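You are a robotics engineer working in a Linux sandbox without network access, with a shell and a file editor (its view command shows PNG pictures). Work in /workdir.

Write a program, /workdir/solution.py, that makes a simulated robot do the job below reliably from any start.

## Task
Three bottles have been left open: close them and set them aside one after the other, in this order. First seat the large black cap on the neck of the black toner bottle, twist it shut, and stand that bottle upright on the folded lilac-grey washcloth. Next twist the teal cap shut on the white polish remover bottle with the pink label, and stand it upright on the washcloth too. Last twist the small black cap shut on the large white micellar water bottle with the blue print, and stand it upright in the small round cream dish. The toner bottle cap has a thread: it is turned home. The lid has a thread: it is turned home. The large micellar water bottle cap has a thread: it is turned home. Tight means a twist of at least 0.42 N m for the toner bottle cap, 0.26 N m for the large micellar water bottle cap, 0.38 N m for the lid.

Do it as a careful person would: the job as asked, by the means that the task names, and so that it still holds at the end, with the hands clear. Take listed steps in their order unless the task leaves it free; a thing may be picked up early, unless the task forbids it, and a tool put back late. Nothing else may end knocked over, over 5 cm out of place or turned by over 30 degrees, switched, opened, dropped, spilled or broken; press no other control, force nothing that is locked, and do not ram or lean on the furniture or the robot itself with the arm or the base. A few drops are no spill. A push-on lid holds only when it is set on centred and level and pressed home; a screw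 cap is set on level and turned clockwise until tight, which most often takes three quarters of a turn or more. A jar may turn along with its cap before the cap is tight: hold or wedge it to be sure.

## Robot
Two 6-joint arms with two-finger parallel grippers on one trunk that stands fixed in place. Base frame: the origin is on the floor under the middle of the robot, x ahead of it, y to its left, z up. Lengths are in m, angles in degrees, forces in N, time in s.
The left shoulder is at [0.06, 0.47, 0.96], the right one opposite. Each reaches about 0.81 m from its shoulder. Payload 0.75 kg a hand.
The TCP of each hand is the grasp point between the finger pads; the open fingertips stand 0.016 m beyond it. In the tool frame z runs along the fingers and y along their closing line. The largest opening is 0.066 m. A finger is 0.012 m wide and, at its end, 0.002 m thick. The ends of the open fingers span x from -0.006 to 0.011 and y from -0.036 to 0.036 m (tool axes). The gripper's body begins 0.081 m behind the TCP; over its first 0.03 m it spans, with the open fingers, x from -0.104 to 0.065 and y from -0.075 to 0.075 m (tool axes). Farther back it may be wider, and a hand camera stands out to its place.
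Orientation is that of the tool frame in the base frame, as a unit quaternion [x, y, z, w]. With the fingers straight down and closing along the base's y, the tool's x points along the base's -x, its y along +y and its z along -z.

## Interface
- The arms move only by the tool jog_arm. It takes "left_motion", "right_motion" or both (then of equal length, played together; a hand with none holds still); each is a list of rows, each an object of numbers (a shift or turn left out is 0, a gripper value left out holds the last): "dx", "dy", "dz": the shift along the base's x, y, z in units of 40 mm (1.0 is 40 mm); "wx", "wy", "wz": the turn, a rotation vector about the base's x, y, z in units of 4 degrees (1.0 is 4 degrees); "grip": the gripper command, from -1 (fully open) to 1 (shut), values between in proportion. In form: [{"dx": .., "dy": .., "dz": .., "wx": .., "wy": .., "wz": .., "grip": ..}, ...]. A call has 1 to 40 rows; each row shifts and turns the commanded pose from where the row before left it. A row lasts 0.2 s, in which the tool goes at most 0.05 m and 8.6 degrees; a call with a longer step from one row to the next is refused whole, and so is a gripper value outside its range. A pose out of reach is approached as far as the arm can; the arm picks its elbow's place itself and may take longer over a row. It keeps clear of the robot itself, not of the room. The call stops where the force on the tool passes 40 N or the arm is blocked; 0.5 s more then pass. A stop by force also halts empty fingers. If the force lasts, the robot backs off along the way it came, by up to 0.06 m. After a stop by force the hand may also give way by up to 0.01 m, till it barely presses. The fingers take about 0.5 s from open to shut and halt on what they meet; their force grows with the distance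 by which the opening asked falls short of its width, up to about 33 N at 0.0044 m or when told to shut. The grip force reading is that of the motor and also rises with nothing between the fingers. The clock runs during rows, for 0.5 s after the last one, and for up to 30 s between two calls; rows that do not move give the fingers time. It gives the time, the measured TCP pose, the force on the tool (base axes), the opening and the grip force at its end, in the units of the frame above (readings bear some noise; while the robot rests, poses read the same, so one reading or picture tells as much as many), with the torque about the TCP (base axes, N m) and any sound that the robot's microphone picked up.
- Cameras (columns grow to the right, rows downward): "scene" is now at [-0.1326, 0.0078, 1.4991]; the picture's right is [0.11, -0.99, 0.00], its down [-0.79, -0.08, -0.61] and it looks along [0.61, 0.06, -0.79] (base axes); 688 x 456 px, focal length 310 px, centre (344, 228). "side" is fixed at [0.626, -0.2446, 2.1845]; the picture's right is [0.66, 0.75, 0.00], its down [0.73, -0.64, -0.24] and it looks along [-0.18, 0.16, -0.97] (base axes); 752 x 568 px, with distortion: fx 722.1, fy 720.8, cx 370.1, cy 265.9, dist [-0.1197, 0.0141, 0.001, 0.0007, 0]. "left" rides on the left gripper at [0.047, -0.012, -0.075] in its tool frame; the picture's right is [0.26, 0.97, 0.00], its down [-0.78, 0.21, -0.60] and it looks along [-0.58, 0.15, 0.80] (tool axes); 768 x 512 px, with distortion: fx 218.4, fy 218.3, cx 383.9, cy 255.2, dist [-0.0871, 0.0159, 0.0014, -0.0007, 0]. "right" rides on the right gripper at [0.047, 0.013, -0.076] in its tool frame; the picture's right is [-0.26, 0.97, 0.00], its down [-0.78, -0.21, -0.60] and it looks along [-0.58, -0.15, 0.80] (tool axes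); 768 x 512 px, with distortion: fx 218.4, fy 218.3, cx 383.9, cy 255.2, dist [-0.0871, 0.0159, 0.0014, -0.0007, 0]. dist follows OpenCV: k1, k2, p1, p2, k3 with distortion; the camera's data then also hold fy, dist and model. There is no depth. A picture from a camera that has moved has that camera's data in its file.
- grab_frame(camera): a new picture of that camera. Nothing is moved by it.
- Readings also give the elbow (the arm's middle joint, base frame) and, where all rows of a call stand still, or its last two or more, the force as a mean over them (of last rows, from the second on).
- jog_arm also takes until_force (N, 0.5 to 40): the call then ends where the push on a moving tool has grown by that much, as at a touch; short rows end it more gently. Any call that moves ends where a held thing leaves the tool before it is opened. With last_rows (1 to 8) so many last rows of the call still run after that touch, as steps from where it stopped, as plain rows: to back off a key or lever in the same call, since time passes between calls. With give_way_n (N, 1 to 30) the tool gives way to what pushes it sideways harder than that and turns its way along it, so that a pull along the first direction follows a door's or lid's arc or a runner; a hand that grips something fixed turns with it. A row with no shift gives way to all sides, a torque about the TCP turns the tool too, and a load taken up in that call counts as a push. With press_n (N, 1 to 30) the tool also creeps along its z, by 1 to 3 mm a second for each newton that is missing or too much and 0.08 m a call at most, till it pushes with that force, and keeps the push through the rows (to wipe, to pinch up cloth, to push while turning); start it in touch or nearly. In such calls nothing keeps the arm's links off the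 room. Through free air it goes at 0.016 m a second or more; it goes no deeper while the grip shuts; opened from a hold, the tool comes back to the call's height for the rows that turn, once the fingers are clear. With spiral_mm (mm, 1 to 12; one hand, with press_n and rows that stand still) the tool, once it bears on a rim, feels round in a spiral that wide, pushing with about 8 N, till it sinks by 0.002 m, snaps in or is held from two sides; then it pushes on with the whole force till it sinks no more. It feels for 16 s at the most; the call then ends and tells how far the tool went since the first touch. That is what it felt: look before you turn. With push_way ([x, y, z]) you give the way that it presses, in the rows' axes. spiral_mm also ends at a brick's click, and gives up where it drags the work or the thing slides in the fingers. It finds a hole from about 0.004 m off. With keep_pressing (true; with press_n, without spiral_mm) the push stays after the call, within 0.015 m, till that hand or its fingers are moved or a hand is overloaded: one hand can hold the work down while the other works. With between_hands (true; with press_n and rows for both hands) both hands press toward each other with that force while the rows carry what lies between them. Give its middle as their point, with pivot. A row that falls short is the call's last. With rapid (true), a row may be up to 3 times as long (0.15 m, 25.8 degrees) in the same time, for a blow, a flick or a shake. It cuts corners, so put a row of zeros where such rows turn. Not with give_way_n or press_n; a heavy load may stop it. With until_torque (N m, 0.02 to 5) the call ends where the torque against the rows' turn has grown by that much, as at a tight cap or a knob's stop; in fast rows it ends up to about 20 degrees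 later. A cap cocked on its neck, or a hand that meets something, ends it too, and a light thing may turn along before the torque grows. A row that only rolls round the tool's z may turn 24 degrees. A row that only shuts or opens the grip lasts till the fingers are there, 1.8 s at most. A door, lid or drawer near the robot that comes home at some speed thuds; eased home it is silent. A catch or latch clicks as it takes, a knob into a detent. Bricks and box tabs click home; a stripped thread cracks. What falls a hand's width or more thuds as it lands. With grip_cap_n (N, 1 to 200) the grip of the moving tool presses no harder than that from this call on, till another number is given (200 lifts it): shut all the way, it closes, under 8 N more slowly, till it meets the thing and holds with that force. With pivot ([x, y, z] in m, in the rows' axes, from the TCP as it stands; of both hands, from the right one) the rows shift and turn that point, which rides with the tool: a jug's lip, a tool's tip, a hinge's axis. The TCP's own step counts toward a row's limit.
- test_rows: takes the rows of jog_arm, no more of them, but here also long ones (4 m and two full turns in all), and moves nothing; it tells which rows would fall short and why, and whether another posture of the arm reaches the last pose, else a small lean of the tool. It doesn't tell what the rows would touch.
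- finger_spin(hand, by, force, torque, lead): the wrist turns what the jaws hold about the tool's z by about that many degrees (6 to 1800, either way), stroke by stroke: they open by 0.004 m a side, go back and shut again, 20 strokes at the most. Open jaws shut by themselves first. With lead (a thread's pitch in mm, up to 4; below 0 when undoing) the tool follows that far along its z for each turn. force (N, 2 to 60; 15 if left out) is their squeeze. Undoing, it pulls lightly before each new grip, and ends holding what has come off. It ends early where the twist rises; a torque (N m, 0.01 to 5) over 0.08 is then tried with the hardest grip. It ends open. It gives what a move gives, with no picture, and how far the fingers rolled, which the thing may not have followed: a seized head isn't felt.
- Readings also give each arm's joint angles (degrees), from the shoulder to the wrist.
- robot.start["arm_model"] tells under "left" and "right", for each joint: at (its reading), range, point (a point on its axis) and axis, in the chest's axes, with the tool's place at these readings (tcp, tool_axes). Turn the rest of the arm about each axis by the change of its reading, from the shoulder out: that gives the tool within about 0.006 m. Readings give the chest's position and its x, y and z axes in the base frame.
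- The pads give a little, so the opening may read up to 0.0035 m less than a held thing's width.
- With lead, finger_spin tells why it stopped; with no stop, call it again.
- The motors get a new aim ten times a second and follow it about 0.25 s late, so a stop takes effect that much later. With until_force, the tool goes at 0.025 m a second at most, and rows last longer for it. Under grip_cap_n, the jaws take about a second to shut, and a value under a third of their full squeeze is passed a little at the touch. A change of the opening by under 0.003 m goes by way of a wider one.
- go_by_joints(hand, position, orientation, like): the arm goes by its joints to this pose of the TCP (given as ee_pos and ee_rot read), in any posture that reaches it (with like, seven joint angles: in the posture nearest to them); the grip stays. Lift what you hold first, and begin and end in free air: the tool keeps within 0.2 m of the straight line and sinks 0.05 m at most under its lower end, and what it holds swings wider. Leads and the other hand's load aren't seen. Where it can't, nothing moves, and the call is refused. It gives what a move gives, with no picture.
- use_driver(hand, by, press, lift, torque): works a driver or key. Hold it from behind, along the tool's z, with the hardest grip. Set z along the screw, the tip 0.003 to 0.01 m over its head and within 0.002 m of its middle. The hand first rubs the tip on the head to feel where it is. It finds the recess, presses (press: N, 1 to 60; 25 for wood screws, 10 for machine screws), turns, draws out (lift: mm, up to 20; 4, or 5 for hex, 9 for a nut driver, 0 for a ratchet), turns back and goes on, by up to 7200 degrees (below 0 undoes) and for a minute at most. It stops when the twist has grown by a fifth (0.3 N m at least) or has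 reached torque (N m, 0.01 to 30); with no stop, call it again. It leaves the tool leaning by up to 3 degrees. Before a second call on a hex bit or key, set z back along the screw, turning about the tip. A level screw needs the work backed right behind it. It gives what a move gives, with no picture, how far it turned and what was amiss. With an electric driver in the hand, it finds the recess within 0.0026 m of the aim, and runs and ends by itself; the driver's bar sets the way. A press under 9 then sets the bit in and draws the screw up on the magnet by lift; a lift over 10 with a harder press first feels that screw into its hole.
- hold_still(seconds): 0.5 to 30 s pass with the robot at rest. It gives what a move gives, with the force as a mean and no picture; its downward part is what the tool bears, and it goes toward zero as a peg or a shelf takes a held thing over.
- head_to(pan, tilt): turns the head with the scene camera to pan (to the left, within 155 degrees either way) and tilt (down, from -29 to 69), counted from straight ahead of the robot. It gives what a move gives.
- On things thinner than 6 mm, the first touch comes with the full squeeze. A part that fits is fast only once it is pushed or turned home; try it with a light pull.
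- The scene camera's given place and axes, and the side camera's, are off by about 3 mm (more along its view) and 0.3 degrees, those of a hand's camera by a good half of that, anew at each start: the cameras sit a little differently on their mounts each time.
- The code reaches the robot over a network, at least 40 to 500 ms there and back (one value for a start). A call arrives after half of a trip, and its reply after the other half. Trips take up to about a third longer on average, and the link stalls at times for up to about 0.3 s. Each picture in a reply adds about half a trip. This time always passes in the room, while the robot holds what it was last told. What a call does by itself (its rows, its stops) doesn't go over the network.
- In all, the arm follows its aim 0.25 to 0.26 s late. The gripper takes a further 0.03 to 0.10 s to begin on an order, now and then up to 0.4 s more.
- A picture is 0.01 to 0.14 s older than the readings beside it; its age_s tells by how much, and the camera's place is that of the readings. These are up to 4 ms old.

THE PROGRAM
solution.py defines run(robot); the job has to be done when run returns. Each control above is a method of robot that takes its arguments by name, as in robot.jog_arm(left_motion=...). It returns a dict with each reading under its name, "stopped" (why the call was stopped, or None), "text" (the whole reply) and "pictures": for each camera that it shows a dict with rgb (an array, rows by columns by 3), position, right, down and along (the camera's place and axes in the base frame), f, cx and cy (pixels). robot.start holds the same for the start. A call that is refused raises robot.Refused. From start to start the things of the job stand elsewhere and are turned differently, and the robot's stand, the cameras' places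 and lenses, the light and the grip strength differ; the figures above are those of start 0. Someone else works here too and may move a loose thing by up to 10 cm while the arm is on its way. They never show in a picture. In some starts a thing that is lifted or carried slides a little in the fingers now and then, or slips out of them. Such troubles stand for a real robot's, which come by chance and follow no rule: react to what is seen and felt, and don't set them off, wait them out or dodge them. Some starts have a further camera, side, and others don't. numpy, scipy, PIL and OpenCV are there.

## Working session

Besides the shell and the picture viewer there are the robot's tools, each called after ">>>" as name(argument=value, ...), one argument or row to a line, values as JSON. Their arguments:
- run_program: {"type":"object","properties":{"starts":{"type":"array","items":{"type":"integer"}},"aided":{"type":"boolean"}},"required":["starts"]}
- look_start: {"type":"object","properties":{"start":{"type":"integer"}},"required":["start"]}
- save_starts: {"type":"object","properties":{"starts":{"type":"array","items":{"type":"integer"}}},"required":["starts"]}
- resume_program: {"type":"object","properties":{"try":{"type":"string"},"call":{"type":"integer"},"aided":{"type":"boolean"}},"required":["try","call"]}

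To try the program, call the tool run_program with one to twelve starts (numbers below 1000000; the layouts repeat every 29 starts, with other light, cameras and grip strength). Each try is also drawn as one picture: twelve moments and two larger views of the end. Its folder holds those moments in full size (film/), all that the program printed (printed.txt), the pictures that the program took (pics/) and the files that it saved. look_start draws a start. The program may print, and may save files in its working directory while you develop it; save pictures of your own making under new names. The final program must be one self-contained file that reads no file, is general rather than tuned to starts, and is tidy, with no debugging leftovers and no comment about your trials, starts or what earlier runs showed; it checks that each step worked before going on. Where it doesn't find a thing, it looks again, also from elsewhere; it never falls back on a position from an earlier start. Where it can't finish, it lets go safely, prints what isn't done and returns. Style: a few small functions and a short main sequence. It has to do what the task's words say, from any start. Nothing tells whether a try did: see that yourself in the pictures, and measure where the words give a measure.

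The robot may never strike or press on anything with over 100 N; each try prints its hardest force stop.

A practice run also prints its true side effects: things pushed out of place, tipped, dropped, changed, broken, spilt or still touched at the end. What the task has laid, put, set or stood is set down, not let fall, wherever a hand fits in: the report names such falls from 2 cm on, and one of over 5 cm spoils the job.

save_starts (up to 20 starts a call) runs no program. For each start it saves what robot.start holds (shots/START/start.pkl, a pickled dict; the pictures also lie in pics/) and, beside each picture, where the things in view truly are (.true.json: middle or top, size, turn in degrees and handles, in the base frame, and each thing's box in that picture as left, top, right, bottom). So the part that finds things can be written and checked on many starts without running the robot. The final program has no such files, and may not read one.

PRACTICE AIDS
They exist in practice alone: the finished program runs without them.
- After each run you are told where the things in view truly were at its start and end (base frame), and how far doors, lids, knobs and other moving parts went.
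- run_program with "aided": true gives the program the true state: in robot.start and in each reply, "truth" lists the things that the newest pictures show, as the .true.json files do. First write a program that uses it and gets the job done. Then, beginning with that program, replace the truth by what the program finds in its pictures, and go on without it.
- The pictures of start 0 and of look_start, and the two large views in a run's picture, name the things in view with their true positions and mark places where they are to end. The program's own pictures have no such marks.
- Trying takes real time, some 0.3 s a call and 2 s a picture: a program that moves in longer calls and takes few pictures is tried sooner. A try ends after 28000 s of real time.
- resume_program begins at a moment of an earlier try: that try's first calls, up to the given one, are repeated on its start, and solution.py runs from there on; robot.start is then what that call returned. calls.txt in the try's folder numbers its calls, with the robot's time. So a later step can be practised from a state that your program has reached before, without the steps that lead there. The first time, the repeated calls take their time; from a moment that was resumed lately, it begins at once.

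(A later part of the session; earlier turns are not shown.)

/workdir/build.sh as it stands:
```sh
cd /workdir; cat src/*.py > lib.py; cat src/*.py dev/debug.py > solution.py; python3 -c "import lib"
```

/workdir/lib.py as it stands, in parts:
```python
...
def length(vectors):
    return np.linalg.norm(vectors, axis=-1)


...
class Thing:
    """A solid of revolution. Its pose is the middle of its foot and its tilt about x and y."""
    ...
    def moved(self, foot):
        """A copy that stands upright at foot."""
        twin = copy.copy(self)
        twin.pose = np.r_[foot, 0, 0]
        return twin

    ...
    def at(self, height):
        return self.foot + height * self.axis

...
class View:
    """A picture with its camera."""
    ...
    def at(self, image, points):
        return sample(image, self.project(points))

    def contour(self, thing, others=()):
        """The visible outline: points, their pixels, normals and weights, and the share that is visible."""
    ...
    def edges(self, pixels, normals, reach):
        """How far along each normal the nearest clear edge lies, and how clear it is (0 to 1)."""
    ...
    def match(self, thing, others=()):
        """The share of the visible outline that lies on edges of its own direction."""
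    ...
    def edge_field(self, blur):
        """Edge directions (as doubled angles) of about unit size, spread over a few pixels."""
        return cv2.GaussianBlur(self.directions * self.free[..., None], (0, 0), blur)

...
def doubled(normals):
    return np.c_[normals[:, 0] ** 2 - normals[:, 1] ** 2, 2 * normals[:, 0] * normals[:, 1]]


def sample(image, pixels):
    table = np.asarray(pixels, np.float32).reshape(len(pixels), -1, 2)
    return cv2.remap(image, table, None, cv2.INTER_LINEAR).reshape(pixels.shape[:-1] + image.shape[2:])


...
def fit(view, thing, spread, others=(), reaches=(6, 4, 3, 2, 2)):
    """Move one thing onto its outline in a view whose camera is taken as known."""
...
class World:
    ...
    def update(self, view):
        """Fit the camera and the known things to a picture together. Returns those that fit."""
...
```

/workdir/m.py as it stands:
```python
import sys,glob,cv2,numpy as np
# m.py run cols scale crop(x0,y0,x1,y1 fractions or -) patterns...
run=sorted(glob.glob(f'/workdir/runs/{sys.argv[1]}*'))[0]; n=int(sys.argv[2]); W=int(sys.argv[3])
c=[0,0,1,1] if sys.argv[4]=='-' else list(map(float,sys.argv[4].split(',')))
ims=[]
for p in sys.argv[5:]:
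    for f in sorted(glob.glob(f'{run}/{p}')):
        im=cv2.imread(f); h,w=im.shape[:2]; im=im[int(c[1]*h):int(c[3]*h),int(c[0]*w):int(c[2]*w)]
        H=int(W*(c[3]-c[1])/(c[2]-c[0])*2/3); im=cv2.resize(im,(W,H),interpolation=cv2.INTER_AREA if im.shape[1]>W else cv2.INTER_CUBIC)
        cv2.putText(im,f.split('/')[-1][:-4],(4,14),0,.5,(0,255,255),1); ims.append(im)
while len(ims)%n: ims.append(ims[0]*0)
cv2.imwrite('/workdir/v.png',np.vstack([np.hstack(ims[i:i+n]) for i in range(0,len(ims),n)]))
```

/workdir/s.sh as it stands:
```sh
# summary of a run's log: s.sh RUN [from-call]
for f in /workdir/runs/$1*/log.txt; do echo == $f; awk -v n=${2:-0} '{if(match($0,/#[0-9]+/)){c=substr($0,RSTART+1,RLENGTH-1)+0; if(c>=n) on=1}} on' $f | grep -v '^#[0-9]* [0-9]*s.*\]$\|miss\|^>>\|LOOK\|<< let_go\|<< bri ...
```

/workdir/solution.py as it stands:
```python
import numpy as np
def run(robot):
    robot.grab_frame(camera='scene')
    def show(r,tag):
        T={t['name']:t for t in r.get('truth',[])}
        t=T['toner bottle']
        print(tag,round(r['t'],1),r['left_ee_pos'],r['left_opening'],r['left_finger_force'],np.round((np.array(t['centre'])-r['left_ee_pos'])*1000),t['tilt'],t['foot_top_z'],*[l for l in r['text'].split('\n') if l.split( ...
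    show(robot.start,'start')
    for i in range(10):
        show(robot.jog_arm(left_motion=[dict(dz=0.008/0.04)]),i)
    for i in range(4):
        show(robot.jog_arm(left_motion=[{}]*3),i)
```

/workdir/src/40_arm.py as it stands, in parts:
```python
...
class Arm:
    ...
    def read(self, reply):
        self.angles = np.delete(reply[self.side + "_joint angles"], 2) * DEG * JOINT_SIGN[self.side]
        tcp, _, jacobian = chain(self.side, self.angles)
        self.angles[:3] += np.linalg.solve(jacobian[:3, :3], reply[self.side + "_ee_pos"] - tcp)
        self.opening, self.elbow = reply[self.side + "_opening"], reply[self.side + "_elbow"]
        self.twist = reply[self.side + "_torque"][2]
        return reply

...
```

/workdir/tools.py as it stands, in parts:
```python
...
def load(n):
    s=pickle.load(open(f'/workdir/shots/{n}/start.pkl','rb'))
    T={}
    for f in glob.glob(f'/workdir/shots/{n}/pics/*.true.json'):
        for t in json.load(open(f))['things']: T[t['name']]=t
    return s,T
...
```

View /workdir/v.png

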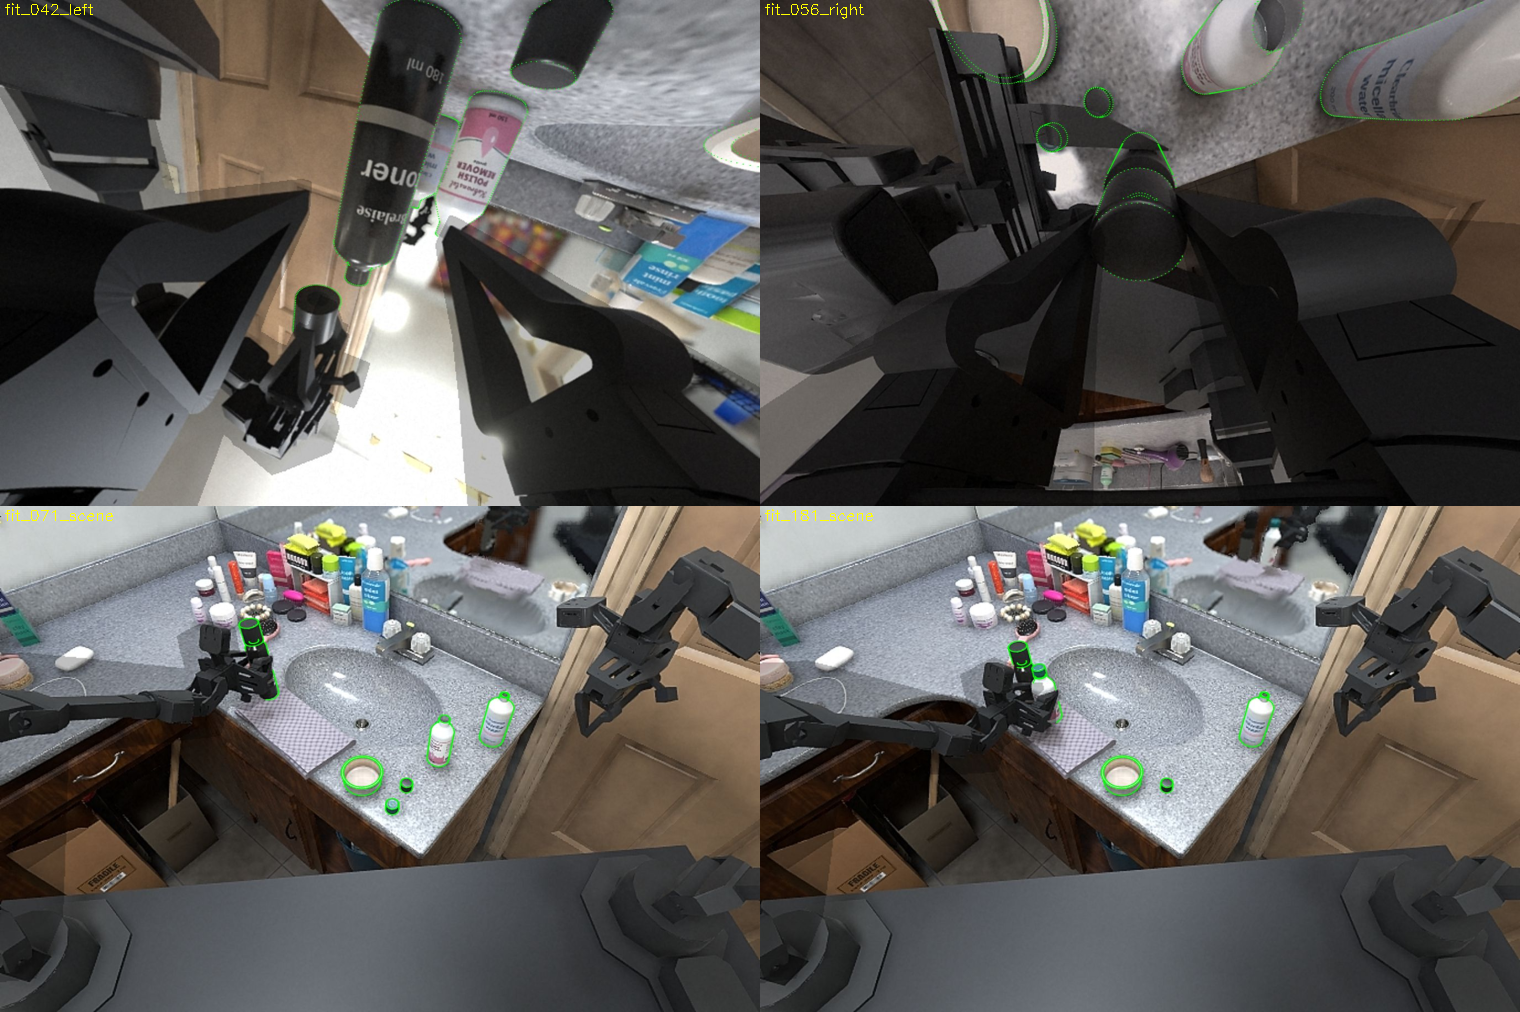

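```bash
cd /workdir && sh build.sh && cat > ds.py <<'EOF'
import pickle,glob,cv2,numpy as np,lib
from lib import *
TRUE_NAME={"toner bottle":"toner bottle","polish remover bottle":"polish remover bottle","micellar water bottle":"large micellar water bottle","dish":"trinket dish","large black cap":"toner bottle cap","teal cap":"lid","small black cap":"large micellar water bottle cap"}
def thing(d):
    t=Thing(d['name']); t.__dict__.update(d); return t
def looks(pat):
    for f in sorted(glob.glob(f'/workdir/runs/{pat}*/looks.pkl')):
        for v in pickle.load(open(f,'rb')):
            yield f.split('/')[-2],v
def view(v):
    A=v['axes']
    w=View(dict(rgb=cv2.imdecode(v['img'],1),position=v['eye'],right=A[:,0],down=A[:,1],along=A[:,2],f=v['focal'][0],fy=v['focal'][1],cx=v['centre'][0]+.5,cy=v['centre'][1]+.5,dist=v['dist']),v['cam'])
    w.free=cv2.imdecode(v['free'],0)
    return w,[thing(d) for d in v['known']],[thing(d) for d in v['carried']]
def err(t,v):
    T=v['truth'].get(TRUE_NAME[t.name])
    return t.at(T['size'][2]/2)-T['centre']
EOF
cat > e1.py <<'EOF'
from ds import *
import sys,collections
rng=np.random.default_rng(0)
def m_old(w,t,o): return w.match(t,o)
def m_peak(w,t,o,th=0.01,k=0.6,blur=1.0):
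    points, pixels, normals, weights, _ = w.contour(t,o)
    if not len(points): return 0
    field = sample(w.edge_field(blur), pixels)
    aligned = (field * doubled(normals)).sum(1) > th + k * length(field)
    off,cl=w.edges(pixels,normals,1)
    return np.average(aligned&(cl>0.05),weights=weights)
def m_rel(w,t,o):
    points, pixels, normals, weights, _ = w.contour(t,o)
    if not len(points): return 0
    field = sample(w.edge_field(1.0), pixels)
    aligned = (field * doubled(normals)).sum(1) > 0.01 + 0.6 * length(field)
    off,cl=w.edges(pixels,normals,1); o3,c3=w.edges(pixels,normals,3)
    return np.average(aligned&(cl>0.5*c3),weights=weights)
def m_dark(w,t,o):
    points, pixels, normals, weights, _ = w.contour(t,o)
    if not len(points): return 0
    field = sample(w.edge_field(1.0), pixels)
    aligned = (field * doubled(normals)).sum(1) > 0.01 + 0.6 * length(field)
    ok=aligned & (np.abs(w.edges(pixels, normals, 3)[0]) < 1.2)
    light=np.maximum(sample(w.image,pixels+2*normals).mean(1),sample(w.image,pixels-2*normals).mean(1))
    return np.average(ok,weights=weights*np.where(ok|(light>45),1,0.3))
F=dict(old=m_old,peak=m_peak,peak8=lambda w,t,o:m_peak(w,t,o,0.005,0.8),rel=m_rel,dark=m_dark)
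pos=[];neg=[]
for run,v in looks(sys.argv[1]):
    if v['n']>(300 if 'start2' in run else 100): continue
    w,K,C=view(v); o=K+C
    for t in K:
        if w.contour(t,o)[4]<0.2: continue
        if length(err(t,v))<0.005:
            tw=t.moved(t.foot); tw.pose[:]=t.pose; fit(w,tw,[.001,.001,1e-4,1e-3,1e-3],o)
            pos.append((run,v['n'],v['cam'],t.name[:3],*[round(f(w,tw,o),2) for f in F.values()]))
        if rng.random()<.5:
            a=rng.uniform(0,6.28); tw=t.moved(t.foot+rng.uniform(.02,.08)*np.array([np.cos(a),np.sin(a),0]))
            if w.contour(tw,o)[4]<0.2: continue
            fit(w,tw,[.001,.001,1e-4,1e-3,1e-3],o)
            neg.append((run,v['n'],v['cam'],t.name[:3],*[round(f(w,tw,o),2) for f in F.values()]))
for cam in ('scene','right','left'):
  for i,k in enumerate(F):
    p=np.array([x[4+i] for x in pos if x[2]==cam]); n=np.array([x[4+i] for x in neg if x[2]==cam])
    print(cam,k,len(p),np.percentile(p,[0,1,3,10,50]).round(2),len(n),np.percentile(n,[50,90,97,99,100]).round(2))
for x in sorted(pos,key=lambda x:x[4])[:14]: print(*x)
for x in sorted(neg,key=lambda x:-x[4])[:8]: print('neg',*x)
EOF
time python3 e1.py 017
```

```text
scene old 43 [0.4  0.48 0.6  0.62 0.79] 48 [0.16 0.27 0.33 0.36 0.37]
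scene peak 43 [0.54 0.6  0.68 0.71 0.83] 48 [0.22 0.41 0.52 0.57 0.58]
scene peak8 43 [0.44 0.49 0.57 0.59 0.78] 48 [0.16 0.28 0.35 0.39 0.41]
scene rel 43 [0.46 0.55 0.67 0.68 0.82] 48 [0.18 0.3  0.39 0.46 0.5 ]
scene dark 43 [0.41 0.49 0.6  0.62 0.8 ] 48 [0.16 0.27 0.33 0.36 0.37]
right old 186 [0.15 0.34 0.63 0.69 0.86] 193 [0.12 0.23 0.34 0.4  0.47]
right peak 186 [0.27 0.41 0.72 0.8  0.94] 193 [0.16 0.27 0.39 0.44 0.5 ]
right peak8 186 [0.19 0.28 0.61 0.72 0.87] 193 [0.11 0.21 0.31 0.39 0.42]
right rel 186 [0.15 0.35 0.67 0.72 0.92] 193 [0.14 0.24 0.34 0.41 0.49]
right dark 186 [0.15 0.36 0.63 0.71 0.86] 193 [0.13 0.23 0.35 0.45 0.59]
left old 42 [0.62 0.62 0.64 0.71 0.79] 31 [0.15 0.33 0.4  0.45 0.48]
left peak 42 [0.69 0.7  0.71 0.74 0.83] 31 [0.21 0.39 0.49 0.52 0.54]
left peak8 42 [0.62 0.62 0.62 0.63 0.76] 31 [0.15 0.34 0.43 0.46 0.48]
left rel 42 [0.64 0.66 0.69 0.71 0.82] 31 [0.15 0.39 0.4  0.49 0.53]
left dark 42 [0.62 0.62 0.64 0.71 0.79] 31 [0.17 0.33 0.48 0.48 0.48]
017_start6 82 right lar 0.15 0.27 0.2 0.15 0.15
017_start6 80 right lar 0.22 0.27 0.19 0.22 0.23
017_start6 84 right lar 0.36 0.43 0.3 0.37 0.38
017_start6 78 scene lar 0.4 0.54 0.44 0.46 0.41
017_start4 82 right tea 0.6 0.94 0.43 0.83 0.6
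017_start6 93 scene dis 0.6 0.87 0.83 0.86 0.6
017_start2 17 scene dis 0.61 0.91 0.86 0.89 0.61
017_start2 8 scene dis 0.62 0.92 0.87 0.9 0.62
017_start2 38 left mic 0.62 0.74 0.64 0.69 0.62
017_start4 53 right sma 0.62 0.79 0.77 0.69 0.63
017_start6 17 scene dis 0.62 0.87 0.85 0.86 0.62
017_start6 78 scene dis 0.62 0.87 0.82 0.86 0.62
017_start2 17 scene pol 0.63 0.68 0.57 0.67 0.63
017_start4 21 right ton 0.63 0.8 0.75 0.69 0.63
neg 017_start6 36 left ton 0.48 0.54 0.48 0.53 0.48
neg 017_start3 21 right dis 0.47 0.5 0.41 0.49 0.47
neg 017_start2 49 right sma 0.43 0.43 0.39 0.43 0.45
neg 017_start2 21 right ton 0.4 0.47 0.42 0.41 0.59
neg 017_start6 32 left pol 0.39 0.39 0.33 0.39 0.39
neg 017_start4 8 scene dis 0.37 0.56 0.37 0.41 0.37
neg 017_start6 34 left ton 0.37 0.42 0.39 0.39 0.48
neg 017_start2 56 right mic 0.36 0.44 0.39 0.36 0.36
real	0m36.086s
user	0m35.891s
sys	0m0.344s
```

```bash
cd /workdir && cat > e2.py <<'EOF'
exec(open('e1.py').read().split('pos=[]')[0])
for run,v in looks('017_start3'):
    if v['n']>90: break
    w,K,C=view(v); o=K+C
    T=v['truth']['toner bottle']; t=Thing('toner bottle'); t.put([*T['centre'][:2],.82])
    if w.contour(t,o)[4]<.2: continue
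    fit(w,t,[.003,.003,1e-4,1e-3,1e-3],o)
    print(v['n'],v['cam'],(err(t,v)*1e3).round(1),round(w.contour(t,o)[4],2),round(w.contour(t,o)[3].sum()),*[round(f(w,t,o),2) for f in F.values()])
EOF
python3 e2.py; sh s.sh 017_start3 | head -40
```

```text
8 scene [0.9 1.  0. ] 0.91 91 0.81 0.82 0.78 0.82 0.85
10 right [ 2.2  2.9 -0. ] 0.89 166 0.77 0.84 0.78 0.77 0.79
12 right [ 0.4  4.5 -0. ] 0.7 150 0.42 0.48 0.43 0.45 0.48
14 right [1.3 2.3 0. ] 0.29 80 0.41 0.43 0.42 0.43 0.41
17 scene [ 1.1  3.7 -0. ] 0.91 91 0.79 0.8 0.76 0.8 0.83
19 right [1.8 1.2 0. ] 0.93 193 0.25 0.21 0.13 0.27 0.32
21 right [-1.1 -0.1 -0. ] 0.68 132 0.21 0.22 0.17 0.22 0.24
25 right [-1.   0.2 -0. ] 0.67 130 0.22 0.22 0.18 0.23 0.25
56 scene [ 1.4  4.4 -0. ] 0.91 91 0.77 0.77 0.71 0.77 0.8
58 right [ 1.3  0.5 -0. ] 0.92 173 0.21 0.21 0.15 0.22 0.32
60 right [0.1 0.6 0. ] 0.73 156 0.15 0.16 0.11 0.16 0.23
62 right [0.4 0.9 0. ] 0.29 79 0.33 0.38 0.35 0.35 0.38
71 scene [ 1.5  4.5 -0. ] 0.91 92 0.76 0.77 0.71 0.77 0.79
73 right [1.1 0.  0. ] 0.91 169 0.21 0.19 0.15 0.22 0.3
75 right [ 0.5  1.1 -0. ] 0.74 155 0.19 0.21 0.13 0.2 0.28
77 right [0.5 0.9 0. ] 0.29 79 0.34 0.41 0.37 0.4 0.35
86 scene [ 1.4  4.5 -0. ] 0.91 92 0.77 0.77 0.71 0.77 0.8
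88 right [ 0.7 -0.5  0. ] 0.93 178 0.15 0.17 0.12 0.16 0.24
90 right [ 0.7  0.5 -0. ] 0.77 165 0.15 0.17 0.13 0.16 0.22
== /workdir/runs/017_start3/log.txt
 SEARCH toner bottle 1 0.552 [ 0.354 -0.1313 0.82 ] err[ 3. 0.7 -0. ] yaw -162 tilt 0 z[0.82, 0.976]
 SEARCH dish 1 0.541 [0.4335 0.0243 0.82 ] err[-1.5 2.3 -0.5] yaw -84 tilt 0 z[0.82, 0.853]
 SEARCH teal cap 1 0.399 [ 0.3464 -0.034 0.82 ] err[0.4 1. 0. ] yaw -135 tilt 0 z[0.82, 0.838]
 SEARCH large black cap 1 0.448 [ 0.3033 -0.0758 0.82 ] err[-0.7 2.2 0. ] yaw -135 tilt 0 z[0.82, 0.86]
 SEARCH small black cap 1 0.455 [ 0.3964 -0.0683 0.82 ] err[0.4 2.7 0. ] yaw -135 tilt 0 z[0.82, 0.838]
 SEARCH micellar water bottle 1 0.189 [ 0.5337 -0.2906 0.82 ] err[6.7 0.4 0. ] yaw -171 tilt 0 z[0.82, 0.954]
 SEARCH polish remover bottle 1 0.208 [ 0.4902 -0.1393 0.82 ] err[5.2 0.7 0.5] yaw -108 tilt 0 z[0.82, 0.953]
<< free_hands #7 
 SEARCH micellar water bottle 4 0.096 [ 0.5315 -0.2886 0.82 ] err[4.5 2.4 0. ] yaw -171 tilt 0 z[0.82, 0.954]
 SEARCH polish remover bottle 4 0.167 [ 0.488 -0.1373 0.82 ] err[3. 2.7 0.5] yaw -108 tilt 0 z[0.82, 0.953]
<< survey #14 
<< find_cloth #15 (array([0.5955, 0.187 , 0.829 ]), array([0.7431, 0.6691, 0. ]))
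<< find_cloth #16 (array([0.5955, 0.187 , 0.829 ]), array([0.7431, 0.6691, 0. ]))
<< pick_place #17 [ 0.4541 -0.2212 0.82 ] | lar [ 0.3054 -0.0738 0.82 ] err[ 1.4 4.2 -0. ] yaw -135 tilt 0 z[0.82, 0.86]
<< take #29 | lar [ 0.3059 -0.0741 0.82 ] err[ 2.9 3.9 -0. ] yaw -135 tilt 1 z[0.82, 0.861]
 HELD large black cap True 0.74 [-1.1 0.3 31.5] [-0.003 0.018 -1. ] foot [ 0.4556 -0.2187 0.8726] err[ 3.2 5.1 -0.4] yaw -116 tilt 1 z[0.873, 0.914]
#36 63s R5 p [0.4702, -0.2337, 0.8895] F [1.6, 1.8, -0.3] T [0.13, -0.4, 0.03] o 0.0372 32.4 q [-3.1, 66.8, -75.6] stopped in row 4 (right hand): the force on the tool passed its limit at 47 N (the re
!! set_down #36 stopped in row 4 (right hand): the force on the tool passed its limit at 47 N (the readings are from after the stop); the commanded pose is now the measured one
!! bring #36 stopped in row 4 (right hand): the force on the tool passed its limit at 47 N (the readings are from after the stop); the commanded pose is now the measured one
!! close #36 stopped in row 4 (right hand): the force on the tool passed its limit at 47 N (the readings are from after the stop); the commanded pose is now the measured one
<< free_place #37 [ 0.613 -0.3148 0.82 ] | lar [ 0.4723 -0.2256 0.8599] err[ 3.1 6.1 -2.2] yaw -119 tilt 14 z[0.856, 0.908]
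#40 74s R13 p [0.6096, -0.3182, 0.8905] F [12.8, 2.7, 3.6] T [-0.01, 0.36, -0.01] o 0.0372 32.8 q [-2.2, 91.3, 73.4] stopped in row 13 (right hand): the force on the tool passed its limit at 40 N (the
!! carry #40 stopped in row 13 (right hand): the force on the tool passed its limit at 40 N (the readings are from after the stop); the commanded pose is now the measured one
!! free_hands #40 stopped in row 13 (right hand): the force on the tool passed its limit at 40 N (the readings are from after the stop); the commanded pose is now the measured one
<< free_place #41 [ 0.613 -0.3148 0.82 ] | lar [ 0.6122 -0.313 0.8608] err[ 4.8 5.1 -2.2] yaw 76 tilt 13 z[0.857, 0.909]
 HELD large black cap True 0.50 [-1.7 -0.3 31.1] [-0.008 -0.003 -1. ] foot [ 0.6127 -0.3148 0.8543] err[ 4.7 4. -1.7] yaw 75 tilt 14 z[0.85, 0.902]
<< set_down #54 | lar [ 0.6187 -0.313 0.82 ] err[-0.3 7. 0. ] yaw 76 tilt 0 z[0.82, 0.86]
<< free_hands #55 
 SEARCH polish remover bottle 4 0.01 [ 0.4525 -0.1534 0.82 ] err[-14.5 51.6 43.5] yaw -1 tilt 90 z[0.813, 0.873]
 SEARCH polish remover bottle 7 0.006 [ 0.4525 -0.1534 0.82 ] err[-14.5 51.6 43.5] yaw -1 tilt 90 z[0.813, 0.873]
!! survey #68 not found: polish remover bottle
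<< free_hands #70 
 SEARCH polish remover bottle 4 0.009 [ 0.4525 -0.1534 0.82 ] err[-14.5 51.6 43.5] yaw -1 tilt 90 z[0.813, 0.873]
 SEARCH polish remover bottle 7 0.005 [ 0.4525 -0.1534 0.82 ] err[-14.5 51.6 43.5] yaw -1 tilt 90 z[0.813, 0.873]
!! survey #83 not found: polish remover bottle
<< free_hands #85 
 SEARCH polish remover bottle 4 0.011 [ 0.4525 -0.1534 0.82 ] err[-14.5 51.6 43.5] yaw -1 tilt 90 z[0.813, 0.873]
 SEARCH polish remover bottle 7 0.006 [ 0.4525 -0.1534 0.82 ] err[-14.5 51.6 43.5] yaw -1 tilt 90 z[0.813, 0.873]
!! survey #98 not found: polish remover bottle
```

```bash
cd /workdir && grep -n "LOOK.*ton=0\.[0-5]" runs/017*/log.txt | cut -c1-220 | head -20; sh s.sh 017_start6 60 | head -24
```

```text
runs/017_start2/log.txt:119:#56 LOOK right shift [ 0.1  0.  -0. ] [ 0. -0.  0.] dis=0.99 sma=0.93 mic=0.90 pol=0.86 ton=0.43 [ 0.3  0.2 -0.3 -0.5  2.2 -1.8] [ 0.   1.5 -0.5]
runs/017_start4/log.txt:202:#96 LOOK right shift [-0.  -0.3 -0.3] [-0.1  0.  -0. ] dis=0.95 sma=0.90 mic=0.80 pol=0.74 ton=0.57 [-0.8 -0.1 -0.2  0.4  0.6  0.5] [0.5 0.  0. ]
== /workdir/runs/017_start6/log.txt
#61 94s R23 p [0.3933, -0.15, 0.9872] F [-6.0, -6.1, -4.1] T [0.29, -0.12, 0.06] o 0.0373 32.8 q [-2.7, 77.0, 0.5] stopped in row 12 (right hand): the force on the tool passed its limit at 40 N (the r
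!! set_down #61 stopped in row 12 (right hand): the force on the tool passed its limit at 40 N (the readings are from after the stop); the commanded pose is now the measured one
!! free_hands #61 stopped in row 12 (right hand): the force on the tool passed its limit at 40 N (the readings are from after the stop); the commanded pose is now the measured one
<< free_place #62 [ 0.3918 -0.1497 0.82 ] | lar [ 0.3946 -0.1497 0.9532] err[0. 0.2 0.1] yaw -169 tilt 61 z[0.942, 1.004]
 HELD large black cap False 0.14 [-0.9 0. 35.1] [-0.022 -0.017 -1. ] foot [ 0.3888 -0.1517 1.0024] err[-0.5 0.4 0.4] yaw -173 tilt 66 z[0.992, 1.053]
#68 MOVED toner bottle [0.372, -0.169, 0.898] (#67) [0.096, -0.402, 0.025] 88
#68 104s R22 p [0.3948, -0.1468, 0.8617] F [1.6, 2.1, 5.3] T [-0.13, 0.26, -0.02] o 0.0373 33.2 q [-3.1, 62.7, -0.1] heard: thud
<< set_down #76 | lar [ 0.3957 -0.1469 0.82 ] err[-2.3 -0.9 1. ] yaw 128 tilt 91 z[0.814, 0.864]
<< free_hands #77 
 SEARCH toner bottle 4 0.015 [ 0.4053 -0.1507 0.82 ] err[309.3 251.3 876. ] yaw 130 tilt 90 z[-0.005, 0.049]
 SEARCH large black cap 4 0.201 [ 0.401 -0.1508 0.82 ] err[ 3. -4.8 1. ] yaw 128 tilt 91 z[0.814, 0.864]
 SEARCH toner bottle 7 0.009 [ 0.4053 -0.1507 0.82 ] err[309.3 251.3 876. ] yaw 130 tilt 90 z[-0.005, 0.049]
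 SEARCH large black cap 7 0.115 [ 0.401 -0.1508 0.82 ] err[ 3. -4.8 1. ] yaw 128 tilt 91 z[0.814, 0.864]
!! survey #90 not found: toner bottle, large black cap
<< free_hands #92 
 SEARCH toner bottle 4 0.014 [ 0.4053 -0.1507 0.82 ] err[309.3 251.3 876. ] yaw 130 tilt 90 z[-0.005, 0.049]
 SEARCH large black cap 4 0.192 [ 0.401 -0.1508 0.82 ] err[ 3. -4.8 1. ] yaw 128 tilt 91 z[0.814, 0.864]
 SEARCH toner bottle 7 0.009 [0.4936 0.1772 0.82 ] err[397.6 579.2 876. ] yaw 130 tilt 90 z[-0.005, 0.049]
 SEARCH large black cap 7 0.11 [ 0.401 -0.1508 0.82 ] err[ 3. -4.8 1. ] yaw 128 tilt 91 z[0.814, 0.864]
!! survey #105 not found: toner bottle, large black cap
<< free_hands #107 
 SEARCH toner bottle 4 0.015 [ 0.4053 -0.1507 0.82 ] err[309.3 251.3 876. ] yaw 130 tilt 90 z[-0.005, 0.049]
 SEARCH large black cap 4 0.191 [ 0.401 -0.1508 0.82 ] err[ 3. -4.8 1. ] yaw 128 tilt 91 z[0.814, 0.864]
```

```bash
cd /workdir && grep -n "LOOK" runs/017_start3/log.txt | head -14| cut -c1-200; grep -n "SEARCH toner" runs/017*/log.txt | cut -c1-150 | head; python3 m.py 017_start3 2 760 - 'fit_019_right*' 'fit_021_right*'
```

```text
21:#8 LOOK scene shift [-0.   0.   0.3] [0. 0. 0.] ton=0.82 dis=0.70 tea=0.72 lar=0.90 sma=0.88
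24:#10 LOOK right shift [-3.3  4.7  2.7] [ 2.   1.1 -0.3] ton=0.77 dis=0.96 tea=0.86 lar=0.78 sma=0.95 [-0.2 -0.3  0.   2.2 -0.7  0.9] [-1.5  0.5  0. ]
27:#12 LOOK right shift [ 0.9  0.5 -1.2] [ 0.2  0.  -0.1] ton=0.69 dis=0.88 tea=0.83 lar=0.78 sma=0.91 [-0.3 -0.2  0.1  2.4 -1.   0.9] [-1.5  1.  -0.5]
30:#14 LOOK right shift [ 0.  -0.2  0.2] [0.1 0.1 0. ] ton=0.90 dis=0.77 tea=0.88 sma=0.97 [-0.4 -0.2  0.1  2.5 -0.9  0.9] [-2.   1.   0.5]
38:#17 LOOK scene shift [ 0.3  0.2 -0. ] [-0.  0.  0.] ton=0.82 dis=0.71 tea=0.73 lar=0.94 sma=0.88 mic=0.62 pol=0.60
46:#19 LOOK right shift [0.4 1.1 0.8] [ 0.  -0.   0.1] ton=0.71 dis=0.89 tea=0.96 lar=0.84 sma=0.95 pol=0.64 [-0.3  0.1 -0.5  2.5 -0.6  0.9] [-1.5  0.5  0. ]
49:#21 LOOK right shift [ 0.1 -0.8 -0.1] [-0.  0.  0.] ton=0.65 dis=0.86 tea=0.95 lar=0.78 sma=0.98 [-0.4 -0.  -0.3  2.5 -0.7  0.8] [-2.   0.5  0.5]
56:#25 LOOK right shift [ 0.  -0.  -0.1] [-0.  0.  0.] ton=0.73 dis=0.86 tea=0.96 lar=0.82 sma=0.98 [-0.4 -0.  -0.3  2.5 -0.6  0.7] [-2.   0.5  0.5]
76:#33 LOOK right shift [0.5 0.4 0.3] [ 0.1 -0.  -0.1] dis=0.73 sma=0.92 mic=0.66 pol=0.19 [-0.4  0.1 -0.5  2.6 -0.6  0.8] [-2.   0.5  0.5]
117:#45 LOOK right shift [-0.2 -0.  -0. ] [-0.   0.1  0.1] mic=0.64 [-0.4  0.1 -0.6  2.6 -0.5  0.7] [-2.   0.5  0.5]
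142:#56 LOOK scene shift [ 0.1  0.1 -0. ] [-0.  0.  0.] ton=0.79 dis=0.67 tea=0.77 sma=0.88 mic=0.59 pol=0.17
145:#58 LOOK right shift [-0.4  0.2  0.3] [ 0.  -0.  -0.2] ton=0.72 dis=0.97 tea=0.87 sma=0.95 mic=0.67 pol=0.17 lar=0.95 [-0.3  0.1 -0.6  2.6 -0.4  1. ] [-2.   0.5  0.5]
148:#60 LOOK right shift [ 0.1  0.2 -0.3] [ 0. -0.  0.] ton=0.67 dis=0.86 tea=0.77 sma=0.95 mic=0.77 pol=0.12 lar=0.94 [-0.3  0.1 -0.6  2.6 -0.5  1. ] [-2.   0.5  0.5]
151:#62 LOOK right shift [ 0.5  0.3 -0.5] [-0.1 -0.1 -0. ] ton=0.92 dis=0.71 tea=0.89 sma=0.97 mic=0.82 pol=0.15 lar=0.89 [-0.3  0.2 -0.6  2.4 -0.6  1. ] [-1.5  1.  -0.5]
runs/017_start2/log.txt:7:  SEARCH toner bottle 1 0.514 [ 0.3287 -0.1605  0.82  ] err[-3.3  1.5 -0. ] yaw -173 tilt 0 z[0.82, 0.976]
runs/017_start3/log.txt:7:  SEARCH toner bottle 1 0.552 [ 0.354  -0.1313  0.82  ] err[ 3.   0.7 -0. ] yaw -162 tilt 0 z[0.82, 0.976]
runs/017_start4/log.txt:7:  SEARCH toner bottle 1 0.481 [ 0.3259 -0.1671  0.82  ] err[ 8.9 -4.1 -0. ] yaw 54 tilt 0 z[0.82, 0.976]
runs/017_start6/log.txt:7:  SEARCH toner bottle 1 0.452 [ 0.3762 -0.1687  0.82  ] err[ 4.2 -0.7 -0. ] yaw 67 tilt 0 z[0.82, 0.976]
runs/017_start6/log.txt:198:  SEARCH toner bottle 4 0.015 [ 0.4053 -0.1507  0.82  ] err[309.3 251.3 876. ] yaw 130 tilt 90 z[-0.005, 0.049]
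runs/017_start6/log.txt:209:  SEARCH toner bottle 7 0.009 [ 0.4053 -0.1507  0.82  ] err[309.3 251.3 876. ] yaw 130 tilt 90 z[-0.005, 0.049]
runs/017_start6/log.txt:229:  SEARCH toner bottle 4 0.014 [ 0.4053 -0.1507  0.82  ] err[309.3 251.3 876. ] yaw 130 tilt 90 z[-0.005, 0.049]
runs/017_start6/log.txt:240:  SEARCH toner bottle 7 0.009 [0.4936 0.1772 0.82  ] err[397.6 579.2 876. ] yaw 130 tilt 90 z[-0.005, 0.049]
runs/017_start6/log.txt:260:  SEARCH toner bottle 4 0.015 [ 0.4053 -0.1507  0.82  ] err[309.3 251.3 876. ] yaw 130 tilt 90 z[-0.005, 0.049]
runs/017_start6/log.txt:271:  SEARCH toner bottle 7 0.008 [ 0.4053 -0.1507  0.82  ] err[309.3 251.3 876. ] yaw 130 tilt 90 z[-0.005, 0.049]
```

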